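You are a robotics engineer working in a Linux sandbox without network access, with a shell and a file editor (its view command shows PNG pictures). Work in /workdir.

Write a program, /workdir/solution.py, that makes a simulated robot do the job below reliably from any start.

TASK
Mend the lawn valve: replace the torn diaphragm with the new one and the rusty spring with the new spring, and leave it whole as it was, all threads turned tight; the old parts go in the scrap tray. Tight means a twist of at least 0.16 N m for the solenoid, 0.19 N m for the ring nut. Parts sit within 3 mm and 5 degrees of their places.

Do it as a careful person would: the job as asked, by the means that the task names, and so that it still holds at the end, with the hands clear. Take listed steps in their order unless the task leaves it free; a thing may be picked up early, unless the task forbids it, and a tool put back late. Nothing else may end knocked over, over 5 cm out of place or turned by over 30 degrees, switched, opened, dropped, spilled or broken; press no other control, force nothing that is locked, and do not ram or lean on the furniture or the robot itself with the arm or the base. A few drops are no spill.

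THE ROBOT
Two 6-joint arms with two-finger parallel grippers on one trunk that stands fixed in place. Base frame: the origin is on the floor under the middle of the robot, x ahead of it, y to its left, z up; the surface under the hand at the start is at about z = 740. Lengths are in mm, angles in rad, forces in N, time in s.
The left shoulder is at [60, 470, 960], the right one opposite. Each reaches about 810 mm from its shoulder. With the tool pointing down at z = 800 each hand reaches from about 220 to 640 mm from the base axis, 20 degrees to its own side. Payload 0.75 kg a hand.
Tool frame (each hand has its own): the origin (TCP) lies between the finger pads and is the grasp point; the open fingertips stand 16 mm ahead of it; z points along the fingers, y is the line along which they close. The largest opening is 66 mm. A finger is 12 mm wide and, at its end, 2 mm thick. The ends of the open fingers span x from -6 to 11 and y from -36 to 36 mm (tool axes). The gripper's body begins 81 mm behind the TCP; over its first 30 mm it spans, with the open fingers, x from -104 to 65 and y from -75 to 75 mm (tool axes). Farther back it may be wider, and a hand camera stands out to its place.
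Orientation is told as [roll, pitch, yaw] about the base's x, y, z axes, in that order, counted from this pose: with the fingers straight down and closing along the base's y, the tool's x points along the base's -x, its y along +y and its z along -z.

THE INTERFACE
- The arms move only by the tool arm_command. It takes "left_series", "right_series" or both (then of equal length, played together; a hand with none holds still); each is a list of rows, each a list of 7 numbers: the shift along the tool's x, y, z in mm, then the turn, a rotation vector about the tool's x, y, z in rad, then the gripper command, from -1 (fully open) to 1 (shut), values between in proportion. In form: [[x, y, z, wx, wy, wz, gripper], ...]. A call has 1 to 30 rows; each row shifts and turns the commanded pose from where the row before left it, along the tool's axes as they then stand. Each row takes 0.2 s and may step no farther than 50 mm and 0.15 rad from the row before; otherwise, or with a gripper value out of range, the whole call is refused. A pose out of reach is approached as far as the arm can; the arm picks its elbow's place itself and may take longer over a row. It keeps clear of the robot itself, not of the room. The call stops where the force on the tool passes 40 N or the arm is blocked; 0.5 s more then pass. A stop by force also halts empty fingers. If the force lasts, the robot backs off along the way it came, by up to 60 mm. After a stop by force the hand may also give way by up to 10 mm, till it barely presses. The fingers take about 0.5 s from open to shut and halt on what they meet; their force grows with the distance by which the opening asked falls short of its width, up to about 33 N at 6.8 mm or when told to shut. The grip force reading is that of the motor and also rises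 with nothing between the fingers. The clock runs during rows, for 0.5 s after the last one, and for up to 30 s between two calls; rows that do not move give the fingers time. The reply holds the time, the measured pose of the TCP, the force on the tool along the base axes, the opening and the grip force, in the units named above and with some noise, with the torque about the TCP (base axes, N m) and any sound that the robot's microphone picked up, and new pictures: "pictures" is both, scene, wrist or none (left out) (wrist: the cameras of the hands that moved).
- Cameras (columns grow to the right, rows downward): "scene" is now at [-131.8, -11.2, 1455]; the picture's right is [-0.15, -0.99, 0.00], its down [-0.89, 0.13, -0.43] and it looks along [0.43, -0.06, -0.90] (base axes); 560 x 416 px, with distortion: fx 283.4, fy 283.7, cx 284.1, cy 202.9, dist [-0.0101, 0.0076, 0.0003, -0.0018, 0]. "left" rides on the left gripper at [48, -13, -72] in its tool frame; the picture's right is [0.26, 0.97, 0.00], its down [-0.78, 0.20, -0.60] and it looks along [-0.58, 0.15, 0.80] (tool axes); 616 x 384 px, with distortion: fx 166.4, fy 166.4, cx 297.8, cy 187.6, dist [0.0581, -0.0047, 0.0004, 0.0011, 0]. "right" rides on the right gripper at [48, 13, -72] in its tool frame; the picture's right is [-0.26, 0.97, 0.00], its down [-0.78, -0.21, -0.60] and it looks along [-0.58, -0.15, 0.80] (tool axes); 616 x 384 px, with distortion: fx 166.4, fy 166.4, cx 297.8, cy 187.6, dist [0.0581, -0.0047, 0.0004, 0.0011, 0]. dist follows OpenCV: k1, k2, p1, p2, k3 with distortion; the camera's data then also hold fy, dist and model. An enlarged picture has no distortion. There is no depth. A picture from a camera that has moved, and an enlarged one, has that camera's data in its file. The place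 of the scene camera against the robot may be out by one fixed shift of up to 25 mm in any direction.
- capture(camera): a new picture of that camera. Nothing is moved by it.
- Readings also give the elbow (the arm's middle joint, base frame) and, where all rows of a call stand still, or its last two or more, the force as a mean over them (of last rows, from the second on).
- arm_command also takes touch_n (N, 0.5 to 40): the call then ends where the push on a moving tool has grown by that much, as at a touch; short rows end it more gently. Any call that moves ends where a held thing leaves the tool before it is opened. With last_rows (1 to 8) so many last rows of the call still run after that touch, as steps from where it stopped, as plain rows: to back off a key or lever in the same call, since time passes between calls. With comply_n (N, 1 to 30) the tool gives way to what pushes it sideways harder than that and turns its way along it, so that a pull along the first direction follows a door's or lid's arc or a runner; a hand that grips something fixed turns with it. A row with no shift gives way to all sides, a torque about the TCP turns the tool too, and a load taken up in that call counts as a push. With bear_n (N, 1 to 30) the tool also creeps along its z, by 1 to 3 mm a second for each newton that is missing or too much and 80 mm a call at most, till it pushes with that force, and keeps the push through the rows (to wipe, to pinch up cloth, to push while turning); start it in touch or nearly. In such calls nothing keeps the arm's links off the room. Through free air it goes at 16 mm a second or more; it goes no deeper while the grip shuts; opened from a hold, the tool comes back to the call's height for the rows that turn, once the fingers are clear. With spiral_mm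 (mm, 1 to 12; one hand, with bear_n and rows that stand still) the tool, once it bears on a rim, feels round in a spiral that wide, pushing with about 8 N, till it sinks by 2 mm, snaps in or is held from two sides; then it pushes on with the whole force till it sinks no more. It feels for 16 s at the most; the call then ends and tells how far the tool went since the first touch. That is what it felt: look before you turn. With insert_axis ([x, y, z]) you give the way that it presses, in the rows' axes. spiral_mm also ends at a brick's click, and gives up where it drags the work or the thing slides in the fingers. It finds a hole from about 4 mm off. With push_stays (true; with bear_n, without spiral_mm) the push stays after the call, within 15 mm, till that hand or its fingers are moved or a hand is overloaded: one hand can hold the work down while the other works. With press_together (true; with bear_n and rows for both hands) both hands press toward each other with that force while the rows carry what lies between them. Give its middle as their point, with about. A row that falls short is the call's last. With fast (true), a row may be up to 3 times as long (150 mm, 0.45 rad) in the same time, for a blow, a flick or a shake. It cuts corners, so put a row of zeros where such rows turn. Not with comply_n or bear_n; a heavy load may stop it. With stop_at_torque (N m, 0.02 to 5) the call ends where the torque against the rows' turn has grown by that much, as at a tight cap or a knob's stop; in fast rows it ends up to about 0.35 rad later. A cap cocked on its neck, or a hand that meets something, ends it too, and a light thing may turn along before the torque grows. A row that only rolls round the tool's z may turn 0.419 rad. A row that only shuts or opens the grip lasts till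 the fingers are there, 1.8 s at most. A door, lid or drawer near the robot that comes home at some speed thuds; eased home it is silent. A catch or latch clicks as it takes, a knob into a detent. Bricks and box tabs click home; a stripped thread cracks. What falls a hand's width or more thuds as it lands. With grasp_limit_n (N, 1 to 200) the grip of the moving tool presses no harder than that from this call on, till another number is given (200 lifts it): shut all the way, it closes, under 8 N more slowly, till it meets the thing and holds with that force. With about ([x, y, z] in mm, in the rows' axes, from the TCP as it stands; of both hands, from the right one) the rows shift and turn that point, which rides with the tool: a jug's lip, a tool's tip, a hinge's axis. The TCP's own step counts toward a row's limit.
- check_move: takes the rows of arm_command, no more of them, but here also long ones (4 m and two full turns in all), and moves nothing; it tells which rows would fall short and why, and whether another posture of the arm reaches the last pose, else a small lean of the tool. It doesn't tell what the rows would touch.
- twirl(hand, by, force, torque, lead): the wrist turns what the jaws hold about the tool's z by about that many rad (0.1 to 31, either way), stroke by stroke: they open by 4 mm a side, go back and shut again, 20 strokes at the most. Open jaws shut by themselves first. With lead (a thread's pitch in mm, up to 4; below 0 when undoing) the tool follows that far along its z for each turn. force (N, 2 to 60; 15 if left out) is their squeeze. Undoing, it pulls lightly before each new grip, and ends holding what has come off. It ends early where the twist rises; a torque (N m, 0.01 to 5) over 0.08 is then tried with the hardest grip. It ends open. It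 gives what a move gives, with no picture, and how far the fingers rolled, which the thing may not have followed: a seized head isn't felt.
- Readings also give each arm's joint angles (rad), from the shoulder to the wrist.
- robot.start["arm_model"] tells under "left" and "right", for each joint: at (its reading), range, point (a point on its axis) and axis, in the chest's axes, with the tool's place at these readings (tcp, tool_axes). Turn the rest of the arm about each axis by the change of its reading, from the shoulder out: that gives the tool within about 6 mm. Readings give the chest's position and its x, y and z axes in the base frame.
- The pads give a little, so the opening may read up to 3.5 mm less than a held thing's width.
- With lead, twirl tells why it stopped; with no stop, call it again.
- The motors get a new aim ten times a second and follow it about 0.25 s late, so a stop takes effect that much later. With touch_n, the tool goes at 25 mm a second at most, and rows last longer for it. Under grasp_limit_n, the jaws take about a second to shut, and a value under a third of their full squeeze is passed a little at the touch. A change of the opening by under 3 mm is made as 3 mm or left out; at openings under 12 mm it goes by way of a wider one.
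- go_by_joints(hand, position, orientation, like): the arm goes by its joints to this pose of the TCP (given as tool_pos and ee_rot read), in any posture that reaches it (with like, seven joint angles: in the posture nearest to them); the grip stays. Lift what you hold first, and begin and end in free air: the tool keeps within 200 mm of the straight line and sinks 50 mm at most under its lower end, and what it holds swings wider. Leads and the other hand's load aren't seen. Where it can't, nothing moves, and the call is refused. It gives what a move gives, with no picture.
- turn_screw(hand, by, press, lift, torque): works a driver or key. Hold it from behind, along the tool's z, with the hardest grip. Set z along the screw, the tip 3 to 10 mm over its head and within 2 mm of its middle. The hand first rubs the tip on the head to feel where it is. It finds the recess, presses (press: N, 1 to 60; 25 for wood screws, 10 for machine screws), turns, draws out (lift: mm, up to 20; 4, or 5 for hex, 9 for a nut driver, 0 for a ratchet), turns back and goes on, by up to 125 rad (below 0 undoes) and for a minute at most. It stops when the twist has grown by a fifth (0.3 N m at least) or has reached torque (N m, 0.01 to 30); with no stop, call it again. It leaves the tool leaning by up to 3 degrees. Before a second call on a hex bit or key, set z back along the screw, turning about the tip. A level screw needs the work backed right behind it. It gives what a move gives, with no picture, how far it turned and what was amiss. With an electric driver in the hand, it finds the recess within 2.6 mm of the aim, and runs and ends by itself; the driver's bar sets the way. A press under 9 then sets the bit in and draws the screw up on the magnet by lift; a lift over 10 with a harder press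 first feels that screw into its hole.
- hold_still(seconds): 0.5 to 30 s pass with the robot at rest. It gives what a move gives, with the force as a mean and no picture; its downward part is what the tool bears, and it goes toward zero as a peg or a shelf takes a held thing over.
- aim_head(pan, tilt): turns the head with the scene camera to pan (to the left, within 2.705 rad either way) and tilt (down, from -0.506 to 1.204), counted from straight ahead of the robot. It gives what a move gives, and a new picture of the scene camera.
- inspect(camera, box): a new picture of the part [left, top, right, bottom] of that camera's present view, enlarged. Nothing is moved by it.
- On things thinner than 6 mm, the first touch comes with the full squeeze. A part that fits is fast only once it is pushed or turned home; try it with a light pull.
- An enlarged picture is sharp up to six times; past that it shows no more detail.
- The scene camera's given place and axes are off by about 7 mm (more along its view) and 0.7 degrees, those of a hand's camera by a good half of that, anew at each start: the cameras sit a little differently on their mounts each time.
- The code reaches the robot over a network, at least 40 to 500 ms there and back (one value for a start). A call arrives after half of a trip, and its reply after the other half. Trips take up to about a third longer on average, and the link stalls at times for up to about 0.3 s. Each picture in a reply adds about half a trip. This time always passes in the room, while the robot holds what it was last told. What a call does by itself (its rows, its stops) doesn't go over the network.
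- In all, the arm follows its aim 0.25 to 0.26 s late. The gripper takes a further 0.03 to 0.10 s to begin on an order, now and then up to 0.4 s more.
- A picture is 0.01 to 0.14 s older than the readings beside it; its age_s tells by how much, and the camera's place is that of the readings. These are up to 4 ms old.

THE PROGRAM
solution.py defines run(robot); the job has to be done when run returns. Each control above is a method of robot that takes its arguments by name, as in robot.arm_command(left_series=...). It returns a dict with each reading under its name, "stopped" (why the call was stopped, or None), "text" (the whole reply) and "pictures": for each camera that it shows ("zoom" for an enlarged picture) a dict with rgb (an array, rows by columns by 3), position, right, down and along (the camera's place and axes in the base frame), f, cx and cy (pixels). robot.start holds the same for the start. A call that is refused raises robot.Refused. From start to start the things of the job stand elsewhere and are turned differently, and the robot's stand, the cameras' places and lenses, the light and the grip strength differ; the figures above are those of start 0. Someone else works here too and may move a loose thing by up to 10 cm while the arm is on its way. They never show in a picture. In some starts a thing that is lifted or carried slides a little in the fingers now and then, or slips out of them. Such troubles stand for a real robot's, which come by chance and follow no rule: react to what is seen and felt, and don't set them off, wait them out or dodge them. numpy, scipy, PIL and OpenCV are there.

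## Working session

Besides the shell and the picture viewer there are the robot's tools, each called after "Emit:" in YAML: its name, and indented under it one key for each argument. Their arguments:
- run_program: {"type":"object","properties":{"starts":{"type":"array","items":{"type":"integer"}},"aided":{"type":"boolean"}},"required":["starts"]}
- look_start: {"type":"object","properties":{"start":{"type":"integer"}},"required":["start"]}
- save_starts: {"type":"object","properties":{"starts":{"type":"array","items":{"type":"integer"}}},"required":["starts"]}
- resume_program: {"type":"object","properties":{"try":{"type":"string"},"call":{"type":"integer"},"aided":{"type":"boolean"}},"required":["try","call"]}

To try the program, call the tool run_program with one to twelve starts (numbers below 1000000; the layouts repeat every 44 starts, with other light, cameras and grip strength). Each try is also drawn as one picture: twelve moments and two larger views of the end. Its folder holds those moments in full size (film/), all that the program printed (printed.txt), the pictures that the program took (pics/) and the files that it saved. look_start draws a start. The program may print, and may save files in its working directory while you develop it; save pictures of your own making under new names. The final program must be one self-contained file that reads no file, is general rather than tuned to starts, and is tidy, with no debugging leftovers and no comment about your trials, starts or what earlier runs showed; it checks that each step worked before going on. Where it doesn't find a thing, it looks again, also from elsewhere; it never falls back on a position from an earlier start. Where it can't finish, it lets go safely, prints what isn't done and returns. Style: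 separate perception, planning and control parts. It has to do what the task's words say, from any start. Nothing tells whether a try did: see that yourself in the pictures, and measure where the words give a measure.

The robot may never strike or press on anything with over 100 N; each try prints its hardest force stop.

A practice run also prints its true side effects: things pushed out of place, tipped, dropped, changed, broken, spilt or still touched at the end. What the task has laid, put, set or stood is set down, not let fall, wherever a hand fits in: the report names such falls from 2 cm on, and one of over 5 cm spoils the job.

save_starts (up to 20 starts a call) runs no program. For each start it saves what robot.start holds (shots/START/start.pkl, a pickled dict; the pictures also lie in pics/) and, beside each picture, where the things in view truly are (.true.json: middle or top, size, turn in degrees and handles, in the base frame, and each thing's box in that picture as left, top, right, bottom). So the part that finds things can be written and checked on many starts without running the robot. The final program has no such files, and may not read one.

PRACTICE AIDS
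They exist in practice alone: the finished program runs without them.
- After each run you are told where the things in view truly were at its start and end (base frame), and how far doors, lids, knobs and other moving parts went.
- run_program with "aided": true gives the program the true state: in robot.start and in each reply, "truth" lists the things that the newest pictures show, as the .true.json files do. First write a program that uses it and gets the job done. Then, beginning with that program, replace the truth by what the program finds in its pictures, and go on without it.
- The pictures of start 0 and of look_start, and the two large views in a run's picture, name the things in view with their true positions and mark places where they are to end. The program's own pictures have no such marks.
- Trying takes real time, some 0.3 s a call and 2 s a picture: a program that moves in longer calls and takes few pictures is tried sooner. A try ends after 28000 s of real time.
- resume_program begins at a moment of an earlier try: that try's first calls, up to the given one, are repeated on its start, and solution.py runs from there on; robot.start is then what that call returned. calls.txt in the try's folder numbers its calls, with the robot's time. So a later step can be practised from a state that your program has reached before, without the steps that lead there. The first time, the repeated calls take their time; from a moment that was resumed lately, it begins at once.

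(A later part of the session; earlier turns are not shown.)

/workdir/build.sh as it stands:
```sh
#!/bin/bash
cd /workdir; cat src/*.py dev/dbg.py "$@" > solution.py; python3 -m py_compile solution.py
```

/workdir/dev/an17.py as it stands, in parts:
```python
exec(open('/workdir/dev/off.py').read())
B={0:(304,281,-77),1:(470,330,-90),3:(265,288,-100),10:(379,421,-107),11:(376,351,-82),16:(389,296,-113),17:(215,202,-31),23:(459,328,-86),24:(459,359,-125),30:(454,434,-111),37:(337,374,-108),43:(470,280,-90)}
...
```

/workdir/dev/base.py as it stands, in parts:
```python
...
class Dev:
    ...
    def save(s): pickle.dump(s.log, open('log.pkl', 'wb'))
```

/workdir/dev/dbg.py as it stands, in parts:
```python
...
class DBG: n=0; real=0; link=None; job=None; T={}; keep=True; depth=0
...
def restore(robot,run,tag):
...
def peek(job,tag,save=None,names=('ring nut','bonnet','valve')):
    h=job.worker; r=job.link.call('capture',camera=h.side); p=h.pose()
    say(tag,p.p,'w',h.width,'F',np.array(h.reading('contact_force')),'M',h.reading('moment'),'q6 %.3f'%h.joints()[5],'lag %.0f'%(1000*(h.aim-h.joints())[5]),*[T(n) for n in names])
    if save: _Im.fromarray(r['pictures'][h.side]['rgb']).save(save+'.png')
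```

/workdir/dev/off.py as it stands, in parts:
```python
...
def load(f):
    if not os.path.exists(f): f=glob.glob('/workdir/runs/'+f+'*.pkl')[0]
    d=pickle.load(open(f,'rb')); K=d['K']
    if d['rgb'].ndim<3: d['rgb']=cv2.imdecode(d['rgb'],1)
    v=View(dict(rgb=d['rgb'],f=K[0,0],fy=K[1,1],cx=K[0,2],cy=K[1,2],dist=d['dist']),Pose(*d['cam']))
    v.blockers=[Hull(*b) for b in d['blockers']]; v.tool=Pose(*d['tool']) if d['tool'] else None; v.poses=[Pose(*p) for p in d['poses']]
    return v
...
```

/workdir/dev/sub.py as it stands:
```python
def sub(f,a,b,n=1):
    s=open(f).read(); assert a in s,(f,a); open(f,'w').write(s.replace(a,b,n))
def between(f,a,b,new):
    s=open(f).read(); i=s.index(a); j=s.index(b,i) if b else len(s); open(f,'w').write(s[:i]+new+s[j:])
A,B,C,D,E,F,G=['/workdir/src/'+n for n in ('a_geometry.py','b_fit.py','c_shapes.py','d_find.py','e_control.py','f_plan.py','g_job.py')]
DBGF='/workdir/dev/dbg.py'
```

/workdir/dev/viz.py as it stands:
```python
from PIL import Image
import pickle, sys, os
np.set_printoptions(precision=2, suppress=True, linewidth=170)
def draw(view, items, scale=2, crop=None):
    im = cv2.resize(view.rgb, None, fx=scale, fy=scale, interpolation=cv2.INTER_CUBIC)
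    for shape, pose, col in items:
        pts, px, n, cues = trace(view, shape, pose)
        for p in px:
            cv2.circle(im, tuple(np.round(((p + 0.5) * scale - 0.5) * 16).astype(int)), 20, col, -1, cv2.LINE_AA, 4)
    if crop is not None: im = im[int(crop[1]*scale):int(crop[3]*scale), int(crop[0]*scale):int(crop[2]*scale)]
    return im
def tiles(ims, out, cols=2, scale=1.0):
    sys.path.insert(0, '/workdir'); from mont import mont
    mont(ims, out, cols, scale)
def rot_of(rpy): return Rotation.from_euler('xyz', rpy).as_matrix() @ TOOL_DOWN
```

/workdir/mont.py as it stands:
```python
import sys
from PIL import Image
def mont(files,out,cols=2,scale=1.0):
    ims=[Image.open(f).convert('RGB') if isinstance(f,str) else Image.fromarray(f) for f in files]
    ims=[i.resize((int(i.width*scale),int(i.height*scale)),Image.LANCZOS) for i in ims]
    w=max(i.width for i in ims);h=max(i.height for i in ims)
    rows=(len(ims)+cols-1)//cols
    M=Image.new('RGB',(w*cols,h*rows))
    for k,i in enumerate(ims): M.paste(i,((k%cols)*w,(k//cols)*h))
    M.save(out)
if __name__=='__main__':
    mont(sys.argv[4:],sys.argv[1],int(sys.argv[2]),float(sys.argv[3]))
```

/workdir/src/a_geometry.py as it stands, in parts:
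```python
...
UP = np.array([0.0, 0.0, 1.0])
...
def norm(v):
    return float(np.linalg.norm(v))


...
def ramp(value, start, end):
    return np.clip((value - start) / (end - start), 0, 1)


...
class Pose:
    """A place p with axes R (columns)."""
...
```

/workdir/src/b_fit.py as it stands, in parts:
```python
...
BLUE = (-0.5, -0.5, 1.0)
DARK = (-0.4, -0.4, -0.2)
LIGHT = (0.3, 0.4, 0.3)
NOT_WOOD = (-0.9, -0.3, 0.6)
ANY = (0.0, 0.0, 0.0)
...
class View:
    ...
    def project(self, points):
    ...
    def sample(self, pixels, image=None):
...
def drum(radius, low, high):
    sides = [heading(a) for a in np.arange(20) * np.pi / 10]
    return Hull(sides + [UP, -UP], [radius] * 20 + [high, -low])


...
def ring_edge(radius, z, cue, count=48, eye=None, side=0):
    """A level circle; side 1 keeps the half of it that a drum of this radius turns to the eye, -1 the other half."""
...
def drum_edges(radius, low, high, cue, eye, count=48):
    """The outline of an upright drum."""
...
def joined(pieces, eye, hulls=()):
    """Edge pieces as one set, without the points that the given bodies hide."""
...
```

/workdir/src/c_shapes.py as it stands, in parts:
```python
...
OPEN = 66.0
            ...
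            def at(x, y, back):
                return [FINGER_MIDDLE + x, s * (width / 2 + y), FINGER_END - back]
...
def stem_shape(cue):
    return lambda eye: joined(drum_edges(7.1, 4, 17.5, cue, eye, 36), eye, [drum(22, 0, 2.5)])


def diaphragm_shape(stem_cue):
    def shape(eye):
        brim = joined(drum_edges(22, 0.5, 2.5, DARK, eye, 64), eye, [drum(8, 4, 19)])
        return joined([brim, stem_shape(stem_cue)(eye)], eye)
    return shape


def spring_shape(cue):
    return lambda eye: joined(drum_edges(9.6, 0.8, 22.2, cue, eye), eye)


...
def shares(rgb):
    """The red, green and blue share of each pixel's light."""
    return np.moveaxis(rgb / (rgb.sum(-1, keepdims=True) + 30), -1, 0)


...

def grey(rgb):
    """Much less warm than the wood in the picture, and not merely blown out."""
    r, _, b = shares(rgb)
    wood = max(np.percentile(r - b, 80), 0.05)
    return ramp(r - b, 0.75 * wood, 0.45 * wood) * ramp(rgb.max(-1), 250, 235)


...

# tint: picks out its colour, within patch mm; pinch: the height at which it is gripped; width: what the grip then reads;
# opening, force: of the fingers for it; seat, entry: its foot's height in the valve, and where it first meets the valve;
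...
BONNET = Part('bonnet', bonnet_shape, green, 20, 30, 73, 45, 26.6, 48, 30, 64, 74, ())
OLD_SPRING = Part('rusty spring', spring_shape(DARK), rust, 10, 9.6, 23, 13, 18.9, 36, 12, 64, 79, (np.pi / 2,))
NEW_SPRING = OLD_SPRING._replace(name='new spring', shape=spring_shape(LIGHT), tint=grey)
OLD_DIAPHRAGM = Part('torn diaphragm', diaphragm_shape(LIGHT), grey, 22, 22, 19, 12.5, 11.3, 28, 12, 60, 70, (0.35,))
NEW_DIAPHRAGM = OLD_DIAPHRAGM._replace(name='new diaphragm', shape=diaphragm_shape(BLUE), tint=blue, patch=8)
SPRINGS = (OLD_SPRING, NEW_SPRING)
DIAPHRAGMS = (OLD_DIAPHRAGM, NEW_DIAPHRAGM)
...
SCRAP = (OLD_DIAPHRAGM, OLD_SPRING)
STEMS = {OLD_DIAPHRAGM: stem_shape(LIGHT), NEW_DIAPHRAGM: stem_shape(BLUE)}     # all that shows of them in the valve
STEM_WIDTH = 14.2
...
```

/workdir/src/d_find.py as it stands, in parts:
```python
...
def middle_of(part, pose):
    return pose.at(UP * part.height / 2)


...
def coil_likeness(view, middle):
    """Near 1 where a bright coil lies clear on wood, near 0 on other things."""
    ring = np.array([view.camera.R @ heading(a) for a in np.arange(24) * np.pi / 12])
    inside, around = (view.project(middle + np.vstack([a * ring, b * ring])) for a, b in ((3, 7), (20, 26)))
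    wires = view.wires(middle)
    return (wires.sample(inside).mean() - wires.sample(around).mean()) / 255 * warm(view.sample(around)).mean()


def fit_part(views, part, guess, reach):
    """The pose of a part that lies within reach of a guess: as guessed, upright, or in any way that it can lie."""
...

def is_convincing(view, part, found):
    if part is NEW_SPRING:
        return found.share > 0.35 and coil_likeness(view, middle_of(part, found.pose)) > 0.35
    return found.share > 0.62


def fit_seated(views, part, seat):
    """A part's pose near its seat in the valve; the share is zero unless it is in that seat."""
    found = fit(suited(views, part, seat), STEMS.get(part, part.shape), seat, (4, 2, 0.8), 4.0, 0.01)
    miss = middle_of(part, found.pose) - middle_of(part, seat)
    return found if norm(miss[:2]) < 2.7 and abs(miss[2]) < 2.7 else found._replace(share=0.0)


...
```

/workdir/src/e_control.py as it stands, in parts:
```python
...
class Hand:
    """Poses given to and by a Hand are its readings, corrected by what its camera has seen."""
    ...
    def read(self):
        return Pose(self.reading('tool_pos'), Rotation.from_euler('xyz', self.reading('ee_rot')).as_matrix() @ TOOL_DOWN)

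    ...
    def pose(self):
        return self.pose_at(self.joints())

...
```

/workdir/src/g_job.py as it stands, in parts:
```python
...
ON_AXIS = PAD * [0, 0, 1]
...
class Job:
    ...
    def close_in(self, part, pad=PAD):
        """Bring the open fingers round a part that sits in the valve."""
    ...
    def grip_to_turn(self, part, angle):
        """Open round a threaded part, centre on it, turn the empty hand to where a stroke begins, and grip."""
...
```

View /tmp/m.png

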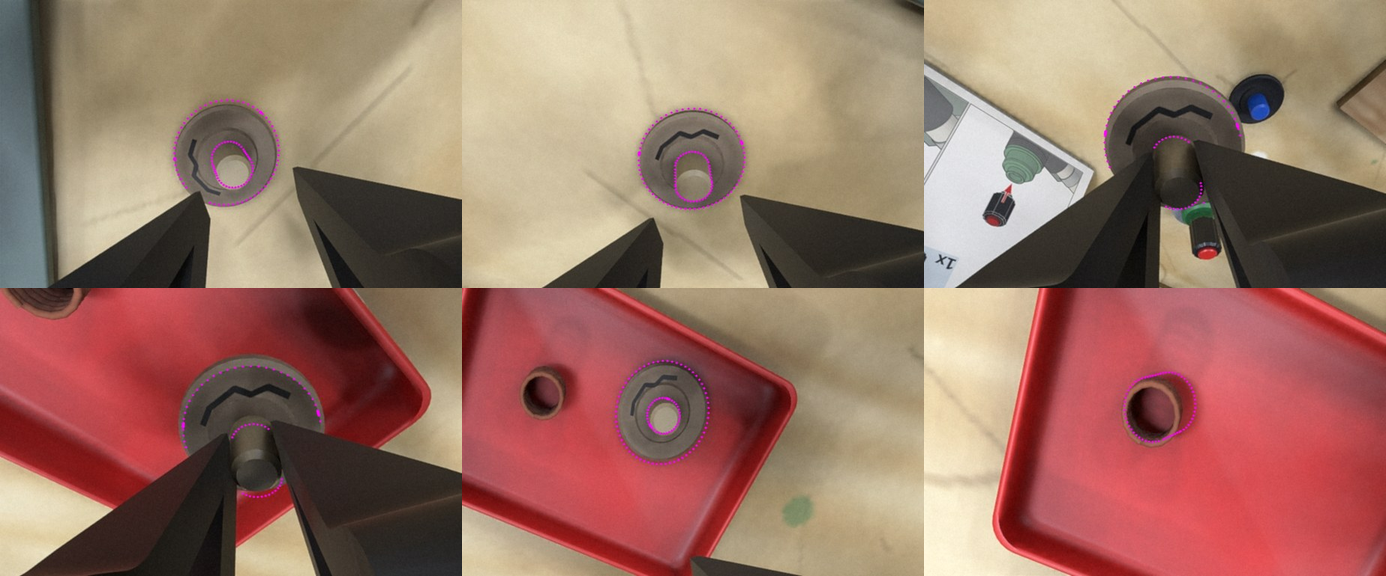

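```bash
cd /workdir && cat > dev/an18.py <<'EOF'
exec(open('/workdir/dev/off.py').read())
import re
def cases(name):
    out=[]
    for run in sorted(glob.glob('/workdir/runs/03[03]_start*')):
        if not os.path.exists(run+'/log.txt'): continue
        for l in open(run+'/log.txt'):
            m=re.match(r'\[\s*(\d+)\s+\d+\]\s+fit_part '+name+r' (\d) \[([^\]]*)\].*share (\S+).*T\[([^\]]*)\]',l)
            if m:
                p=np.array(m[3].split(),float); t=np.array(m[5].split(','),float)
                fs=sorted(glob.glob(run+'/z_%04d_%s*.pkl'%(int(m[1]),name.replace(' ','_'))))
                if fs: out.append((run[14:],int(m[1]),fs[:int(m[2])],p,t,float(m[4]),norm((p-t)[:2])<18))
    return out
def dshape(brim,stem):
    def shape(eye):
        b = joined(drum_edges(22, 0.5, 2.5, brim, eye, 64), eye, [drum(8, 4, 19)])
        return joined([b, stem_shape(stem)(eye)], eye)
    return shape
if __name__=='__main__':
  for name,variants in (('torn diaphragm',[OLD_DIAPHRAGM._replace(shape=dshape(b,s)) for b,s in ((DARK,LIGHT),(NOT_WOOD,LIGHT),(NOT_WOOD,ANY),(ANY,ANY))]),('rusty spring',[OLD_SPRING._replace(shape=spring_shape(c)) for c in (DARK,NOT_WOOD,ANY)])):
    cs=cases(name); good=[c for c in cs if c[6]][:22]; bad=sorted([c for c in cs if not c[6]],key=lambda c:-c[5])[:10]
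    for c in good+bad:
        vs=[load(f) for f in c[2]]; P=vs[0].poses[0]; part=variants[0]
        g=Pose(middle_of(part,P)-UP*part.height/2+[3,-2,0])
        s=''
        for v in variants:
            r=fit_part(vs,v,g,16); s+=' | %.2f t%2.0f %s'%(r.share,np.degrees(r.pose.tilt),np.round(middle_of(v,r.pose)-c[4]).astype(int))
        print(name[:5],c[0],c[1],len(vs),c[6],s)
EOF
time python3 dev/an18.py
```

```text
torn  030_start0 246 2 True  | 0.68 t 0 [-3  5  1] | 0.66 t 0 [-3  5  2] | 0.70 t 0 [-3  5  2] | 0.73 t 0 [-3  5  1]
torn  030_start1 337 2 True  | 0.65 t 1 [ 8 -6 -1] | 0.62 t 1 [ 8 -6  0] | 0.67 t 0 [ 8 -6  0] | 0.76 t 1 [ 8 -6 -1]
torn  030_start1 343 2 True  | 0.63 t 0 [ 8 -6 -1] | 0.61 t 1 [ 8 -6  0] | 0.72 t 0 [ 8 -6 -1] | 0.74 t 0 [ 7 -6 -1]
torn  030_start11 252 2 True  | 0.67 t 1 [7 1 1] | 0.68 t 1 [7 1 1] | 0.77 t 1 [7 1 1] | 0.82 t 1 [7 1 1]
torn  033_start0 279 2 True  | 0.71 t 0 [-2  5  1] | 0.66 t 0 [-2  5  2] | 0.74 t 0 [-2  5  1] | 0.81 t 0 [-2  5  1]
torn  033_start0 306 1 True  | 0.59 t 7 [-1  2  6] | 0.76 t 0 [ 0  3 -1] | 0.83 t 0 [ 0  3 -1] | 0.80 t11 [ 3  5 -9]
torn  033_start17 296 2 True  | 0.66 t 0 [-7  2  4] | 0.62 t 0 [-7  2  4] | 0.64 t 0 [-7  2  4] | 0.69 t 0 [-7  2  4]
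torn  033_start17 302 2 True  | 0.66 t 1 [-6  2  4] | 0.64 t 1 [-6  2  4] | 0.61 t 0 [-6  2  4] | 0.67 t 0 [-6  2  4]
torn  033_start17 335 1 True  | 0.65 t 0 [-6  0  2] | 0.67 t 0 [-5  0  1] | 0.76 t 0 [-5  0  1] | 0.78 t32 [-8  1 -7]
torn  033_start24 291 2 True  | 0.73 t 6 [8 2 4] | 0.72 t 6 [8 2 4] | 0.79 t 6 [8 2 4] | 0.69 t 0 [8 2 3]
torn  033_start24 327 1 True  | 0.79 t11 [ 2  3 19] | 0.79 t 6 [4 3 9] | 0.80 t 7 [ 4  3 10] | 0.87 t 9 [5 4 1]
torn  033_start29 382 2 True  | 0.68 t 0 [  6 -12  -3] | 0.68 t 0 [  5 -12  -2] | 0.71 t 0 [  6 -12  -2] | 0.78 t 0 [  6 -12  -3]
torn  033_start29 412 1 True  | 0.70 t 0 [  0 -13   0] | 0.85 t 1 [  1 -13  -2] | 0.86 t 1 [  1 -13  -2] | 0.89 t 0 [  1 -12  -7]
torn  033_start3 309 2 True  | 0.65 t 0 [2 4 1] | 0.75 t 0 [2 5 1] | 0.78 t 0 [2 5 1] | 0.75 t 0 [2 5 1]
torn  033_start3 344 1 True  | 0.54 t13 [  2   6 -25] | 0.71 t 0 [-3  7 -2] | 0.77 t 0 [-3  7 -2] | 0.85 t13 [ 1  7 -9]
torn  033_start43 254 1 True  | 0.63 t 1 [ 0 -4  2] | 0.82 t 1 [ 0 -4  1] | 0.85 t 1 [ 0 -4  1] | 0.89 t13 [ 4 -2 -9]
torn  033_start5 255 2 True  | 0.60 t 1 [-5  3  4] | 0.59 t 1 [-5  3  4] | 0.78 t 0 [-4  4  2] | 0.78 t 0 [-4  4  2]
torn  033_start5 283 1 True  | 0.55 t20 [ -1   6 -11] | 0.74 t 9 [-6  1 12] | 0.69 t 0 [-6  2  4] | 0.84 t 0 [-5  2 -2]
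torn  033_start0 849 1 False  | 0.93 t 0 [ 67 456 -11] | 0.93 t 0 [ 67 456 -11] | 1.00 t 0 [ 67 457 -11] | 1.00 t 0 [ 67 456 -11]
torn  033_start0 1357 1 False  | 0.93 t 0 [ 66 456 -11] | 0.93 t 0 [ 66 456 -11] | 1.00 t 0 [ 66 456 -11] | 1.00 t 0 [ 66 456 -11]
torn  033_start0 661 1 False  | 0.84 t 0 [ 73 457 -12] | 0.84 t 0 [ 73 458 -12] | 0.96 t 0 [ 73 458 -12] | 0.97 t 0 [ 73 458 -12]
torn  033_start0 1139 1 False  | 0.84 t 0 [ 74 458 -11] | 0.84 t 0 [ 74 458 -11] | 1.00 t 0 [ 75 458 -11] | 1.00 t 0 [ 74 458 -11]
torn  033_start0 1243 1 False  | 0.84 t 0 [ 75 459 -12] | 0.84 t 0 [ 75 459 -12] | 1.00 t 0 [ 75 459 -12] | 1.00 t 0 [ 75 459 -12]
torn  033_start3 695 1 False  | 0.83 t22 [-71 173   2] | 0.83 t22 [-71 173   2] | 0.66 t 0 [-63 169  39] | 0.70 t25 [-70 174  -5]
torn  033_start5 345 2 False  | 0.82 t15 [ -8 644   1] | 0.81 t15 [ -8 644   1] | 0.85 t15 [ -8 644   2] | 0.87 t15 [ -8 644   2]
torn  033_start3 802 1 False  | 0.81 t20 [-71 173   2] | 0.81 t20 [-71 173   3] | 0.60 t16 [-67 168  23] | 0.62 t 0 [-67 172  14]
torn  033_start3 784 1 False  | 0.79 t20 [-71 173   3] | 0.79 t20 [-71 173   3] | 0.63 t16 [-67 168  24] | 0.70 t17 [-67 168  23]
torn  033_start3 892 1 False  | 0.79 t20 [-71 173   2] | 0.78 t20 [-71 173   3] | 0.64 t15 [-68 173  24] | 0.64 t 0 [-67 173  13]
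rusty 030_start0 180 2 True  | 0.90 t 0 [-3  4  5] | 0.91 t 0 [-3  4  5] | 0.90 t 0 [-3  4  5]
rusty 030_start1 250 2 True  | 0.79 t 1 [ 7 -6  2] | 0.78 t 1 [ 7 -6  2] | 0.79 t 1 [ 7 -6  2]
rusty 030_start1 256 2 True  | 0.93 t 1 [ 7 -7  1] | 0.94 t 1 [ 7 -7  1] | 0.93 t 1 [ 7 -7  1]
rusty 030_start11 190 2 True  | 0.84 t 0 [6 0 4] | 0.85 t 0 [6 0 4] | 0.84 t 0 [6 0 4]
rusty 033_start0 208 2 True  | 0.90 t 0 [-2  4  5] | 0.90 t 0 [-2  4  5] | 0.90 t 0 [-2  4  5]
rusty 033_start0 237 1 True  | 0.73 t17 [ -2   5 -10] | 0.72 t 1 [ -1   2 -13] | 0.86 t 0 [  3   2 -26]
rusty 033_start17 203 2 True  | 0.93 t 0 [-7  2  5] | 0.91 t 0 [-7  2  5] | 0.93 t 0 [-7  2  5]
rusty 033_start17 209 2 True  | 0.95 t 0 [-7  2  5] | 0.91 t 0 [-7  2  5] | 0.95 t 0 [-7  2  5]
rusty 033_start17 249 1 True  | 0.58 t 0 [-7 -2  8] | 0.66 t 0 [-5 -1  4] | 0.72 t 0 [-5 -1  4]
rusty 033_start17 253 1 True  | 0.77 t 0 [-9 -2 11] | 0.75 t 0 [-5  0 -2] | 0.83 t 0 [-2  1 -9]
rusty 033_start17 258 1 True  | 0.75 t19 [-13  -4  17] | 0.66 t 0 [-10  -2   3] | 0.84 t 7 [-10  -4  10]
rusty 033_start24 199 2 True  | 0.92 t 0 [7 3 5] | 0.95 t 0 [7 3 5] | 0.92 t 0 [7 3 5]
rusty 033_start24 234 1 True  | 0.61 t16 [ 6  6 -5] | 0.61 t 0 [5 4 4] | 0.83 t 0 [ 6  3 -5]
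rusty 033_start24 239 1 True  | 0.67 t 0 [ 15   5 -35] | 0.70 t 0 [ 16   5 -39] | 0.83 t 1 [ 16   6 -41]
rusty 033_start29 275 2 True  | 0.91 t 0 [  6 -12   0] | 0.92 t 0 [  6 -12   0] | 0.91 t 0 [  6 -12   0]
rusty 033_start29 281 2 True  | 0.94 t 1 [  6 -13   0] | 0.93 t 1 [  6 -13   0] | 0.93 t 1 [  6 -13   0]
rusty 033_start29 325 1 True  | 0.53 t112 [  2  -9 -23] | 0.66 t 0 [  5 -11 -21] | 0.84 t 0 [  5 -13 -24]
rusty 033_start29 329 1 True  | 0.59 t112 [  4  -8 -31] | 0.81 t 6 [ 10 -10 -35] | 0.75 t 0 [  5 -12 -25]
rusty 033_start29 334 1 True  | 0.58 t 0 [  1 -13  -5] | 0.59 t 0 [  1 -13  -6] | 0.91 t 1 [ -1 -12 -15]
rusty 033_start29 340 1 True  | 0.81 t13 [  2 -10   2] | 0.72 t 6 [  2 -13  -1] | 0.73 t 1 [  1 -16 -21]
rusty 033_start3 242 2 True  | 0.93 t 0 [2 4 3] | 0.93 t 0 [2 4 3] | 0.93 t 0 [2 4 3]
rusty 033_start3 271 1 True  | 0.61 t14 [-5 11 15] | 0.45 t 0 [-2 10 -1] | 0.83 t 1 [ -1   9 -16]
rusty 033_start17 255 1 False  | 0.59 t87 [ 47 -87  11] | 0.44 t13 [ 44 -86   4] | 0.64 t88 [ 48 -87  11]
rusty 033_start29 336 1 False  | 0.58 t 7 [-274  529   -6] | 0.62 t 0 [-276  534   -7] | 0.61 t12 [-269  542   -5]
rusty 033_start29 330 1 False  | 0.41 t83 [ -1 -76   2] | 0.39 t15 [  0 -76  -4] | 0.47 t 0 [ -3 -78   1]
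rusty 033_start29 335 1 False  | 0.36 t92 [-246  545    5] | 0.44 t87 [-245  537    2] | 0.55 t94 [-250  531    0]
rusty 033_start17 254 1 False  | 0.48 t90 [-68  -1 -14] | 0.42 t 8 [-57 -13  -5] | 0.56 t87 [-64 -18 -11]
rusty 033_start24 238 1 False  | 0.38 t110 [-59  -8 -15] | 0.44 t 8 [-59  -7 -11] | 0.41 t 0 [-62 -10 -15]
rusty 033_start29 339 1 False  | 0.39 t80 [ -2 -76  10] | 0.30 t 0 [ -1 -77   5] | 0.45 t77 [  0 -77   7]
rusty 033_start29 331 1 False  | 0.36 t78 [ 76 -49   9] | 0.38 t91 [ 77 -46   2] | 0.44 t77 [ 75 -48  11]
real	0m32.841s
user	0m32.629s
sys	0m1.282s
```

```bash
cd /workdir && python3 mont.py /tmp/m.png 4 0.55 runs/033_start0/z_0849_torn_diaphragm0.jpg runs/033_start3/z_0695_torn_diaphragm0.jpg runs/033_start5/z_0345_torn_diaphragm0.jpg runs/033_start0/z_0361_torn_diaphragm0.jpg runs/033_start29/z_0336_rusty_spring0.jpg runs/033_start17/z_0255_rusty_spring0.jpg runs/033_start29/z_0325_rusty_spring0.jpg runs/033_start24/z_0291_torn_diaphragm0.jpg runs/033_start17/z_0335_torn_diaphragm0.jpg runs/033_start29/z_0382_torn_diaphragm0.jpg runs/033_start3/z_0309_torn_diaphragm0.jpg runs/033_start5/z_0283_torn_diaphragm0.jpg
```

```text
(no output)
```

View /tmp/m.png

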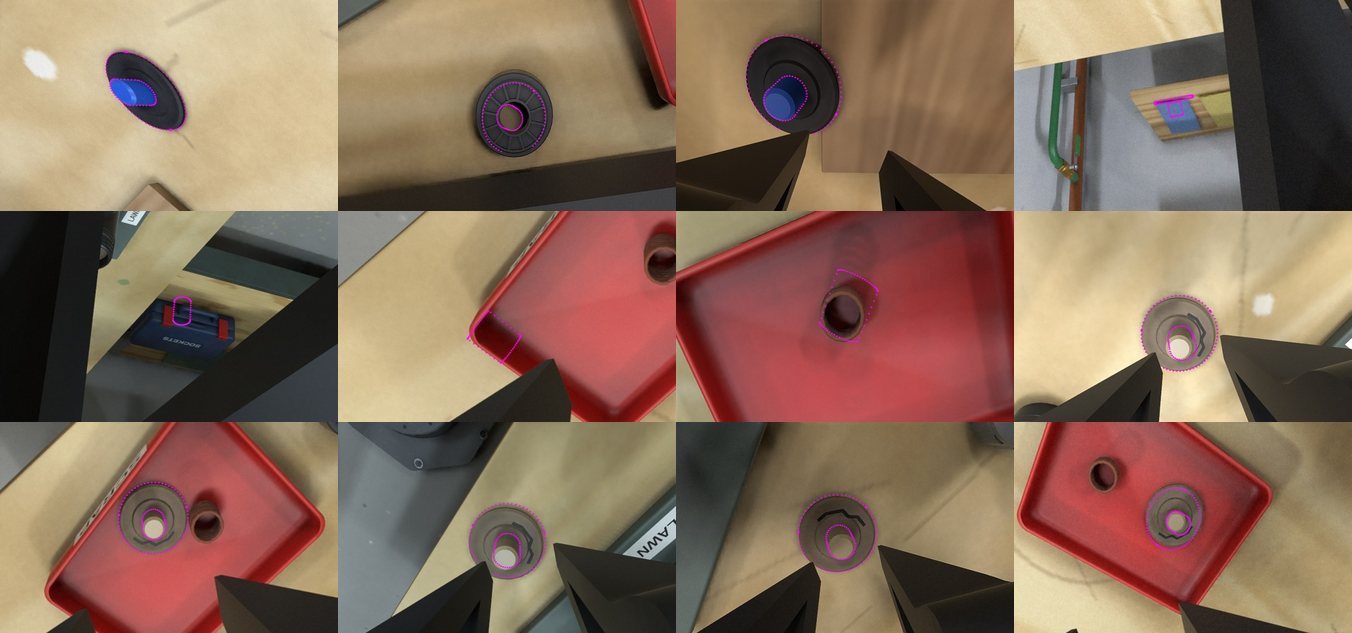

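```bash
cd /workdir && cat > dev/an19.py <<'EOF'
exec(open('/workdir/dev/an18.py').read().split("if __name__")[0])
ring=lambda r,z: ring_edge(r,z,ANY,24).points
for name,part,(r,z) in (('torn diaphragm',OLD_DIAPHRAGM,(17,2.5)),('rusty spring',OLD_SPRING,(9,21)),('new diaphragm',NEW_DIAPHRAGM,(3,19))):
    cs=cases(name); good=[c for c in cs if c[6]][:16]; bad=sorted([c for c in cs if not c[6]],key=lambda c:-c[5]); bad=bad[:40:5]
    for c in good+bad:
        v=load(c[2][0]); P=v.poses[0]; px=v.project(P.at(ring(r,z))); rgb=np.median(v.sample(px),0); out=np.median(v.sample(v.project(P.at(ring(34,0)))),0)
        print(name[:5],c[0],c[1],c[6],c[5],rgb.astype(int),out.astype(int),'r-b %.3f r-g %.3f'%(shares(rgb)[0]-shares(rgb)[2],shares(rgb)[0]-shares(rgb)[1]),'tint %.2f'%v.sample(px,part.tint(v.smooth).astype(np.float32)).mean(),'p90 %d'%np.percentile(v.smooth.mean(2),90))
EOF
python3 dev/an19.py
```

```text
torn  030_start0 246 True 0.66 [115 108  98] [174 157 121] r-b 0.049 r-g 0.021 tint 0.71 p90 195
torn  030_start1 337 True 0.67 [109  91  74] [188 157 112] r-b 0.115 r-g 0.058 tint 0.06 p90 185
torn  030_start1 343 True 0.67 [125 104  85] [188 156 110] r-b 0.116 r-g 0.061 tint 0.11 p90 200
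torn  030_start11 252 True 0.68 [111 100  85] [162 146 107] r-b 0.078 r-g 0.034 tint 0.47 p90 153
torn  033_start0 279 True 0.71 [106  99  91] [165 147 117] r-b 0.048 r-g 0.022 tint 0.67 p90 180
torn  033_start0 306 True 0.58 [107  97  87] [179  72  76] r-b 0.060 r-g 0.031 tint 1.00 p90 161
torn  033_start17 296 True 0.63 [84 75 62] [160 142 100] r-b 0.089 r-g 0.035 tint 0.36 p90 163
torn  033_start17 302 True 0.67 [78 69 56] [167 148 107] r-b 0.093 r-g 0.038 tint 0.36 p90 156
torn  033_start17 335 True 0.64 [107  95  81] [152  86  81] r-b 0.083 r-g 0.040 tint 1.00 p90 167
torn  033_start24 291 True 0.73 [138 124 109] [218 195 151] r-b 0.073 r-g 0.035 tint 0.42 p90 207
torn  033_start24 327 True 0.73 [124 109  95] [193  75  76] r-b 0.081 r-g 0.041 tint 1.00 p90 201
torn  033_start29 382 True 0.67 [102  99  86] [154 146 110] r-b 0.050 r-g 0.011 tint 0.88 p90 149
torn  033_start29 412 True 0.7 [85 80 71] [108  58  57] r-b 0.052 r-g 0.018 tint 1.00 p90 130
torn  033_start3 309 True 0.66 [85 74 62] [130 113  83] r-b 0.090 r-g 0.044 tint 0.12 p90 140
torn  033_start3 344 True 0.57 [116 100  84] [173  74  72] r-b 0.098 r-g 0.048 tint 1.00 p90 175
torn  033_start43 254 True 0.63 [116 107  93] [187  76  75] r-b 0.066 r-g 0.026 tint 1.00 p90 171
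torn  033_start0 849 False 0.93 [43 47 52] [213 197 159] r-b -0.055 r-g -0.022 tint 1.00 p90 197
torn  033_start3 695 False 0.83 [51 52 53] [137 118  85] r-b -0.014 r-g -0.006 tint 1.00 p90 156
torn  033_start3 910 False 0.79 [49 50 51] [133 115  82] r-b -0.015 r-g -0.008 tint 1.00 p90 146
torn  033_start3 712 False 0.76 [55 57 59] [149 128  93] r-b -0.019 r-g -0.006 tint 1.00 p90 165
torn  033_start3 946 False 0.75 [51 53 54] [138 118  85] r-b -0.016 r-g -0.011 tint 1.00 p90 152
torn  033_start0 548 False 0.71 [38 37 38] [35 32 28] r-b -0.001 r-g 0.003 tint 1.00 p90 180
torn  033_start0 445 False 0.68 [80 87 86] [150 151 151] r-b -0.023 r-g -0.027 tint 1.00 p90 251
torn  033_start3 420 False 0.65 [32 30 29] [32 31 31] r-b 0.024 r-g 0.015 tint 0.92 p90 145
rusty 030_start0 180 True 0.9 [108  68  54] [174 156 123] r-b 0.207 r-g 0.153 tint 0.99 p90 192
rusty 030_start1 250 True 0.8 [128  75  55] [222 184 131] r-b 0.252 r-g 0.182 tint 1.00 p90 217
rusty 030_start1 256 True 0.93 [113  65  48] [181 152 107] r-b 0.256 r-g 0.186 tint 1.00 p90 185
rusty 030_start11 190 True 0.84 [94 58 43] [157 140 103] r-b 0.223 r-g 0.158 tint 1.00 p90 145
rusty 033_start0 208 True 0.9 [108  67  53] [169 154 124] r-b 0.211 r-g 0.158 tint 0.99 p90 194
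rusty 033_start0 237 True 0.72 [110  67  56] [204  89  95] r-b 0.206 r-g 0.165 tint 1.00 p90 210
rusty 033_start17 203 True 0.92 [80 48 35] [163 145 104] r-b 0.233 r-g 0.163 tint 0.99 p90 162
rusty 033_start17 209 True 0.95 [85 50 37] [166 148 106] r-b 0.236 r-g 0.169 tint 0.99 p90 165
rusty 033_start17 249 True 0.56 [89 52 39] [179  88  87] r-b 0.234 r-g 0.175 tint 1.00 p90 151
rusty 033_start17 253 True 0.61 [92 53 40] [183  92  91] r-b 0.243 r-g 0.181 tint 1.00 p90 149
rusty 033_start17 258 True 0.67 [95 51 38] [177  81  80] r-b 0.263 r-g 0.205 tint 0.93 p90 165
rusty 033_start24 199 True 0.93 [125  79  63] [207 187 148] r-b 0.209 r-g 0.157 tint 1.00 p90 199
rusty 033_start24 234 True 0.58 [115  66  53] [215  89  90] r-b 0.231 r-g 0.185 tint 0.98 p90 216
rusty 033_start24 239 True 0.83 [123  65  55] [194  73  73] r-b 0.249 r-g 0.211 tint 0.58 p90 200
rusty 033_start29 275 True 0.88 [92 59 45] [156 149 114] r-b 0.208 r-g 0.143 tint 0.93 p90 157
rusty 033_start29 281 True 0.92 [78 50 38] [154 147 113] r-b 0.206 r-g 0.145 tint 0.98 p90 152
rusty 033_start17 255 False 0.59 [96 22 19] [189  82  77] r-b 0.452 r-g 0.436 tint 0.17 p90 183
rusty 033_start24 238 False 0.39 [154  39  37] [200 182 141] r-b 0.444 r-g 0.437 tint 0.18 p90 218
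new d 030_start0 35 True 1.0 [ 39  89 203] [196 184 145] r-b -0.451 r-g -0.137 tint 1.00 p90 182
new d 030_start0 276 True 0.69 [ 98 138 244] [217 199 160] r-b -0.284 r-g -0.078 tint 1.00 p90 207
new d 030_start1 35 True 1.0 [ 43  98 218] [190 179 133] r-b -0.446 r-g -0.140 tint 1.00 p90 194
new d 030_start1 376 True 0.73 [ 99 117 181] [129 101  74] r-b -0.191 r-g -0.042 tint 0.95 p90 155
new d 030_start1 382 True 0.73 [127 140 196] [155 135  97] r-b -0.140 r-g -0.026 tint 0.63 p90 159
new d 030_start1 427 True 0.59 [ 60  87 173] [103 109 104] r-b -0.320 r-g -0.076 tint 1.00 p90 202
new d 030_start1 460 True 0.77 [ 98 120 191] [173 148 104] r-b -0.211 r-g -0.050 tint 0.99 p90 162
new d 030_start10 35 True 1.0 [ 42  86 193] [203 180 133] r-b -0.426 r-g -0.125 tint 1.00 p90 191
new d 030_start10 244 True 0.75 [ 90 118 190] [154 140 101] r-b -0.232 r-g -0.063 tint 1.00 p90 166
new d 030_start10 250 True 0.73 [122 144 208] [162 149 110] r-b -0.172 r-g -0.044 tint 0.77 p90 156
new d 030_start10 288 True 0.74 [ 39  71 156] [157 147 113] r-b -0.395 r-g -0.110 tint 1.00 p90 173
new d 030_start11 35 True 1.0 [ 51  83 173] [166 150 107] r-b -0.362 r-g -0.097 tint 1.00 p90 173
new d 030_start11 287 True 0.73 [ 47  66 126] [131 116  89] r-b -0.295 r-g -0.071 tint 1.00 p90 147
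new d 030_start43 35 True 1.0 [ 35  74 162] [172 151 108] r-b -0.420 r-g -0.129 tint 1.00 p90 156
new d 030_start43 263 True 0.66 [ 62  88 166] [178 156 110] r-b -0.300 r-g -0.077 tint 1.00 p90 166
new d 030_start43 296 True 0.76 [133 162 246] [189 173 131] r-b -0.197 r-g -0.051 tint 0.95 p90 177
new d 030_start29 53 False 0.97 [ 20  47 112] [94 79 58] r-b -0.436 r-g -0.128 tint 1.00 p90 105
```

```bash
cd /workdir && cat > /tmp/ed.py <<'EOF'
exec(open('/workdir/dev/sub.py').read())
between(C,"def diaphragm_shape(stem_cue):","def spring_shape(cue):",'''def diaphragm_shape(brim_cue, stem_cue):
    def shape(eye):
        brim = joined(drum_edges(22, 0.5, 2.5, brim_cue, eye, 64), eye, [drum(8, 4, 19)])
        return joined([brim, stem_shape(stem_cue)(eye)], eye)
    return shape


''')
sub(C,'''def grey(rgb):''','''def faded(rgb):
    """A warm grey that is darker than wood."""
    r, _, b = shares(rgb)
    light = rgb.mean(-1) / max(np.percentile(rgb.mean(-1), 85), 1)
    return ramp(r - b, 0.01, 0.035) * ramp(r - b, 0.16, 0.125) * ramp(light, 0.95, 0.75)


def grey(rgb):''')
between(C,"# tint: picks out its colour","SPRINGS = (",'''# tint: picks out its colour, which it has within patch mm of its axis and on the ring (radius, height) that mark gives;
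# pinch: the height at which it is gripped; width: what the grip then reads; opening, force: of the fingers for it;
# seat, entry: its foot's height in the valve, and where it first meets the valve; tilts: how else than upright it can lie.
Part = namedtuple('Part', 'name shape tint patch mark radius height pinch width opening force seat entry tilts')

NUT = Part('ring nut', None, grey, 30, None, 30, 20, 9, 58.3, OPEN, 30, 60, 101, ())
BONNET = Part('bonnet', bonnet_shape, green, 20, (17, 26), 30, 73, 45, 26.6, 48, 30, 64, 74, ())
OLD_SPRING = Part('rusty spring', spring_shape(ANY), rust, 10, (8.5, 21), 9.6, 23, 13, 18.9, 36, 12, 64, 79, (np.pi / 2,))
NEW_SPRING = OLD_SPRING._replace(name='new spring', shape=spring_shape(LIGHT), tint=grey)
OLD_DIAPHRAGM = Part('torn diaphragm', diaphragm_shape(NOT_WOOD, ANY), faded, 22, (17, 2.5), 22, 19, 12.5, 11.3, 28, 12,
                     60, 70, (0.35,))
NEW_DIAPHRAGM = OLD_DIAPHRAGM._replace(name='new diaphragm', shape=diaphragm_shape(DARK, BLUE), tint=blue, patch=8, mark=(3, 19))
''')
sub(C,"STEMS = {OLD_DIAPHRAGM: stem_shape(LIGHT),","STEMS = {OLD_DIAPHRAGM: stem_shape(ANY),")
between(D,"def is_convincing(","def fit_seated(",'''def has_colour(view, part, pose):
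    pixels = view.project(pose.at(ring_edge(*part.mark, ANY).points))
    return part is NEW_SPRING or view.sample(pixels, part.tint(view.smooth).astype(np.float32)).mean() > 0.3


def is_convincing(view, part, found):
    if part is NEW_SPRING:
        return found.share > 0.35 and coil_likeness(view, middle_of(part, found.pose)) > 0.35
    return found.share > 0.6 and has_colour(view, part, found.pose)


''')
sub(D,"return found if norm(miss[:2]) < 2.7 and abs(miss[2]) < 2.7 else","return found if norm(miss[:2]) < 2.7 and abs(miss[2]) < (5 if part in SPRINGS else 2.7) else")
EOF
python3 /tmp/ed.py && cat > dev/x1.py <<'EOF'
def run(robot):
    job=restore(robot,'033_start29',3); DBG.job=job; h=job.worker; DBG.n=84
    n0=Hand.send
    def send(self,*a,**k):
        r=n0(self,*a,**k)
        if DBG.n<135: peek(job,'pk','p%03d'%DBG.n,('valve','ring nut'))
        return r
    Hand.send=send
    try: job.close_in(job.bench.nut,ON_AXIS); job.grip_to_turn(job.bench.nut,-h.ROLL_END)
    except Trouble as e: print(e)
EOF
./build.sh dev/x1.py
```

```text
(no output)
```

Emit:
resume_program:
  try: "033_start29"
  call: 84
  aided: true

```text
start 29: the program ran to its end; ended at 136 s after 51 calls; force stops 0; side effects: sv nut is still touched; picture: runs/034_start29/film.png
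truly, at the start (base frame, mm): lawn valve body middle [462.0, 27.0, 775.0], turned -81.0 degrees; new diaphragm middle [460.0, 309.0, 758.0], turned -12.0 degrees; new spring middle [372.0, 393.0, 751.0], turned -10.0 degrees; valve bonnet middle [462.0, 27.0, 823.0], turned -81.0 degrees; solenoid middle [462.0, 27.0, 856.0], turned -81.0 degrees; ring nut middle [462.0, 27.0, 810.0], turned -81.0 degrees; scrap top [499.0, -333.0, 744.0], turned -75.0 degrees; diffuser middle [360.0, -150.0, 752.0], turned -79.0 degrees; scrap tray middle [499.0, -333.0, 754.0], turned -75.0 degrees; diffuser middle [560.0, -470.0, 752.0], turned -4.0 degrees
truly, at the end (base frame, mm): lawn valve body middle [437.0, 53.0, 775.0], turned -81.0 degrees; new diaphragm middle [460.0, 309.0, 758.0], turned -12.0 degrees; new spring middle [372.0, 393.0, 751.0], turned -10.0 degrees; valve bonnet middle [437.0, 52.0, 823.0], turned -81.0 degrees; solenoid middle [437.0, 52.0, 856.0], turned -81.0 degrees; ring nut middle [437.0, 53.0, 810.0], turned -81.0 degrees; scrap top [499.0, -333.0, 744.0], turned -75.0 degrees; diffuser middle [360.0, -150.0, 752.0], turned -79.0 degrees; valve spares board middle [509.0, 371.0, 744.0], turned -87.0 degrees; scrap tray middle [499.0, -333.0, 754.0], turned -75.0 degrees; leaflet middle [808.0, 22.0, 873.0], turned -93.0 degrees; diffuser middle [560.0, -470.0, 752.0], turned -4.0 degrees; carbon mini cartridge middle [680.0, -510.0, 783.0], turned 10.0 degrees
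```

```bash
cd /workdir && cut -c1-215 runs/034_start29/log.txt; tail -5 runs/034_start29/printed.txt | cut -c1-200
```

```text
[  86   95] pk [437.6  44.8 928.1] w 66.0 F [ 6.1 -7.4 -1.4] M [-0.09, -0.04, 0.0] q6 -2.202 lag 2 T[437, 53, 775] y-81.0 t0 T[437, 53, 810] y-80.0 t0
[  89  103] pk [441.3  45.  936.3] w 66.0 F [ 4.6 -6.1  0.3] M [0.02, 0.1, -0.08] q6 0.910 lag 10 T[437, 53, 775] y-81.0 t0 T[437, 53, 810] y-80.0 t0
[  90  103] plate [440.1  47.8 739.7] d [0.2 0.7] yaw 92.3 share 1.00 94 T[437, 53, 775] y-81.0 t0
[  92  105] pk [438.6  47.9 851.9] w 66.0 F [ 1.7 -0.3  3.8] M [0.05, 0.05, -0.04] q6 0.923 lag 4 T[437, 53, 775] y-81.0 t0 T[437, 53, 810] y-80.0 t0
[  93  105] plate [440.   46.4 739.7] d [-0.1 -1.4] yaw 92.4 share 0.90 63 T[437, 53, 775] y-81.0 t0
[  95  107] pk [438.8  47.5 837.6] w 66.0 F [-2.9  2.6  2.5] M [0.05, 0.1, -0.07] q6 0.924 lag 3 T[437, 53, 775] y-81.0 t0 T[437, 53, 810] y-80.0 t0
[  97  108] pk [440.2  46.4 835.2] w 66.0 F [-0.2 -1.5  1.2] M [0.13, 0.0, -0.04] q6 0.923 lag 4 T[437, 53, 775] y-81.0 t0 T[437, 53, 810] y-80.0 t0
[  99  109] pk [439.   48.8 836.7] w 66.0 F [-2.5  2.7 -4. ] M [-0.09, -0.03, -0.05] q6 0.923 lag 4 T[437, 53, 775] y-81.0 t0 T[437, 53, 810] y-80.0 t0
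[ 101  111] pk [441.4  44.6 840.5] w 66.0 F [ 4.3 -5.3 -2. ] M [0.04, -0.05, 0.07] q6 0.924 lag 3 T[437, 53, 775] y-81.0 t0 T[437, 53, 810] y-80.0 t0
[ 103  112] pk [441.2  45.6 840.9] w 66.0 F [  8.7 -11.4  -3.4] M [-0.09, 0.05, -0.1] q6 0.926 lag 1 T[437, 53, 775] y-81.0 t0 T[437, 53, 810] y-80.0 t0
[ 105  113] pk [439.2  47.6 841. ] w 66.0 F [ 6.  -8.1 -2.1] M [-0.01, -0.07, -0.07] q6 0.926 lag 1 T[437, 53, 775] y-81.0 t0 T[437, 53, 810] y-80.0 t0
[ 107  114] pk [440.7  46.1 841. ] w 66.0 F [ 7.1 -9.5 -1.7] M [0.09, 0.05, 0.05] q6 0.925 lag 2 T[437, 53, 775] y-81.0 t0 T[437, 53, 810] y-80.0 t0
[ 107  114] settle took 14
[ 109  116] pk [441.3  45.2 825.3] w 66.0 F [-1.1 -0.2  2. ] M [0.04, 0.14, 0.07] q6 0.915 lag -2 T[437, 53, 775] y-81.0 t0 T[437, 53, 810] y-80.0 t0
[ 111  117] pk [440.2  45.5 818.9] w 66.0 F [-0.6  0.5  2. ] M [0.05, -0.01, -0.02] q6 0.916 lag 12 T[437, 53, 775] y-81.0 t0 T[437, 53, 810] y-80.0 t0
[ 113  119] pk [440.2  48.  817.2] w 66.0 F [ 1.  -1.5  1.4] M [-0.11, -0.02, -0.07] q6 0.916 lag 12 T[437, 53, 775] y-81.0 t0 T[437, 53, 810] y-80.0 t0
[ 115  120] pk [440.6  48.3 817.1] w 66.0 F [  9.1 -11.4  -1.6] M [0.11, 0.03, -0.09] q6 0.924 lag 8 T[437, 53, 775] y-81.0 t0 T[437, 53, 810] y-80.0 t0
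[ 117  122] pk [440.5  47.2 823.3] w 66.0 F [-2.   1.4 -2.7] M [-0.01, -0.11, 0.02] q6 0.923 lag -2 T[437, 53, 775] y-81.0 t0 T[437, 53, 810] y-80.0 t0
[ 119  123] pk [440.7  46.1 820.3] w 66.0 F [ 2.8 -3.1  1. ] M [0.08, 0.0, 0.0] q6 0.919 lag 1 T[437, 53, 775] y-81.0 t0 T[437, 53, 810] y-80.0 t0
[ 121  124] pk [438.9  47.5 819.4] w 66.0 F [-2.9  3.1  1.8] M [-0.03, -0.1, 0.07] q6 0.918 lag 2 T[437, 53, 775] y-81.0 t0 T[437, 53, 810] y-80.0 t0
[ 123  125] pk [440.5  47.5 819.3] w 66.0 F [-4.8  5.4  0.6] M [0.03, 0.1, -0.03] q6 0.918 lag 2 T[437, 53, 775] y-81.0 t0 T[437, 53, 810] y-80.0 t0
[ 125  127] pk [439.7  46.1 818.8] w 66.0 F [-3.5  4.1  2.1] M [0.06, 0.0, 0.07] q6 0.917 lag 4 T[437, 53, 775] y-81.0 t0 T[437, 53, 810] y-80.0 t0
[ 125  127] settle took 18
[ 127  130] pk [439.7  46.  817.5] w 66.0 F [-3.1  3.7  1. ] M [0.08, 0.01, 0.08] q6 -2.744 lag -6 T[437, 53, 775] y-81.0 t0 T[437, 53, 810] y-80.0 t0
[ 129  131] pk [440.8  47.8 818. ] w 66.0 F [ 5.8 -7.2 -2.1] M [-0.04, 0.01, -0.03] q6 -2.748 lag 12 T[437, 53, 775] y-81.0 t0 T[437, 53, 810] y-80.0 t0
[ 131  133] pk [441.8  47.6 819.3] w 66.0 F [ 5.6 -6.3 -3.2] M [-0.04, 0.03, -0.1] q6 -2.735 lag 8 T[437, 53, 775] y-81.0 t0 T[437, 53, 810] y-80.0 t0
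[ 133  134] pk [440.   45.9 819.3] w 66.0 F [ 4.7 -4.9 -2.1] M [0.09, 0.01, -0.03] q6 -2.734 lag 7 T[437, 53, 775] y-81.0 t0 T[437, 53, 810] y-80.0 t0
[ 135  136] pk [440.8  46.3 819.5] w 57.8 F [ 3.8 -2.9  0.2] M [0.03, 0.13, 0.09] q6 -2.735 lag 3 T[437, 53, 775] y-81.0 t0 T[437, 53, 810] y-81.0 t0
[ 135  136] gripped left [440.8  46.3 819.5] tilt [-0.3  0.3] w 57.8 33.6 F [ 3.8 -2.9  0.2] M [0.03, 0.13, 0.09] lag [ -4 -20  16   0 -11   3] q6 -2.73
```

```bash
cd /workdir && cat > dev/x1.py <<'EOF'
def run(robot):
    r=robot.capture(camera='left'); _Im.fromarray(r['pictures']['left']['rgb']).save('p.png')
    s=robot.start
    print(s['left_tool_pos'],s['left_contact_force'],s['left_joint angles'],[(t['name'],t['centre'],t['yaw']) for t in r['truth'] if 'valve body' in t['name']])
EOF
./build.sh dev/x1.py
```

```text
(no output)
```

Emit:
resume_program:
  try: "033_start29"
  call: 105
  aided: true

```text
start 29: the program ran to its end; ended at 121 s after 1 calls; force stops 0; side effects: none; picture: runs/035_start29/film.png
truly, at the start (base frame, mm): lawn valve body middle [462.0, 27.0, 775.0], turned -81.0 degrees; new diaphragm middle [460.0, 309.0, 758.0], turned -12.0 degrees; new spring middle [372.0, 393.0, 751.0], turned -10.0 degrees; valve bonnet middle [462.0, 27.0, 823.0], turned -81.0 degrees; solenoid middle [462.0, 27.0, 856.0], turned -81.0 degrees; ring nut middle [462.0, 27.0, 810.0], turned -81.0 degrees; scrap top [499.0, -333.0, 744.0], turned -75.0 degrees; diffuser middle [360.0, -150.0, 752.0], turned -79.0 degrees; scrap tray middle [499.0, -333.0, 754.0], turned -75.0 degrees; diffuser middle [560.0, -470.0, 752.0], turned -4.0 degrees
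truly, at the end (base frame, mm): lawn valve body middle [414.0, 58.0, 775.0], turned -88.0 degrees; new diaphragm middle [460.0, 309.0, 758.0], turned -12.0 degrees; new spring middle [372.0, 393.0, 751.0], turned -10.0 degrees; valve bonnet middle [414.0, 58.0, 823.0], turned -88.0 degrees; solenoid middle [414.0, 58.0, 856.0], turned -88.0 degrees; ring nut middle [414.0, 58.0, 810.0], turned -88.0 degrees; scrap top [499.0, -333.0, 744.0], turned -75.0 degrees; diffuser middle [360.0, -150.0, 752.0], turned -79.0 degrees; valve spares board middle [509.0, 371.0, 744.0], turned -87.0 degrees; scrap tray middle [499.0, -333.0, 754.0], turned -75.0 degrees; leaflet middle [808.0, 22.0, 873.0], turned -93.0 degrees; diffuser middle [560.0, -470.0, 752.0], turned -4.0 degrees; carbon mini cartridge middle [680.0, -510.0, 783.0], turned 10.0 degrees
[440.4, 47.2, 818.1] [0.9, 0.0, -3.9] [0.878, 0.929, 0.0, 0.897, -0.117, 1.306, -2.702] [('lawn valve body', [414.0, 58.0, 775.0], -88.0)]
```

Emit:
resume_program:
  try: "033_start29"
  call: 91
  aided: true

```text
start 29: the program ran to its end; ended at 106 s after 1 calls; force stops 0; side effects: none; picture: runs/036_start29/film.png
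truly, at the start (base frame, mm): lawn valve body middle [462.0, 27.0, 775.0], turned -81.0 degrees; new diaphragm middle [460.0, 309.0, 758.0], turned -12.0 degrees; new spring middle [372.0, 393.0, 751.0], turned -10.0 degrees; valve bonnet middle [462.0, 27.0, 823.0], turned -81.0 degrees; solenoid middle [462.0, 27.0, 856.0], turned -81.0 degrees; ring nut middle [462.0, 27.0, 810.0], turned -81.0 degrees; scrap top [499.0, -333.0, 744.0], turned -75.0 degrees; diffuser middle [360.0, -150.0, 752.0], turned -79.0 degrees; scrap tray middle [499.0, -333.0, 754.0], turned -75.0 degrees; diffuser middle [560.0, -470.0, 752.0], turned -4.0 degrees
truly, at the end (base frame, mm): lawn valve body middle [437.0, 53.0, 775.0], turned -81.0 degrees; new diaphragm middle [460.0, 309.0, 758.0], turned -12.0 degrees; new spring middle [372.0, 393.0, 751.0], turned -10.0 degrees; valve bonnet middle [437.0, 52.0, 823.0], turned -81.0 degrees; solenoid middle [437.0, 52.0, 856.0], turned -81.0 degrees; ring nut middle [437.0, 53.0, 810.0], turned -80.0 degrees; scrap top [499.0, -333.0, 744.0], turned -75.0 degrees; diffuser middle [360.0, -150.0, 752.0], turned -79.0 degrees; valve spares board middle [509.0, 371.0, 744.0], turned -87.0 degrees; scrap tray middle [499.0, -333.0, 754.0], turned -75.0 degrees; leaflet middle [808.0, 22.0, 873.0], turned -93.0 degrees; diffuser middle [560.0, -470.0, 752.0], turned -4.0 degrees; carbon mini cartridge middle [680.0, -510.0, 783.0], turned 10.0 degrees
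[439.9, 46.2, 839.6] [1.8, -1.2, 1.8] [0.881, 0.904, 0.0, 0.871, -0.119, 1.356, 0.923] [('lawn valve body', [437.0, 53.0, 775.0], -81.0)]
```

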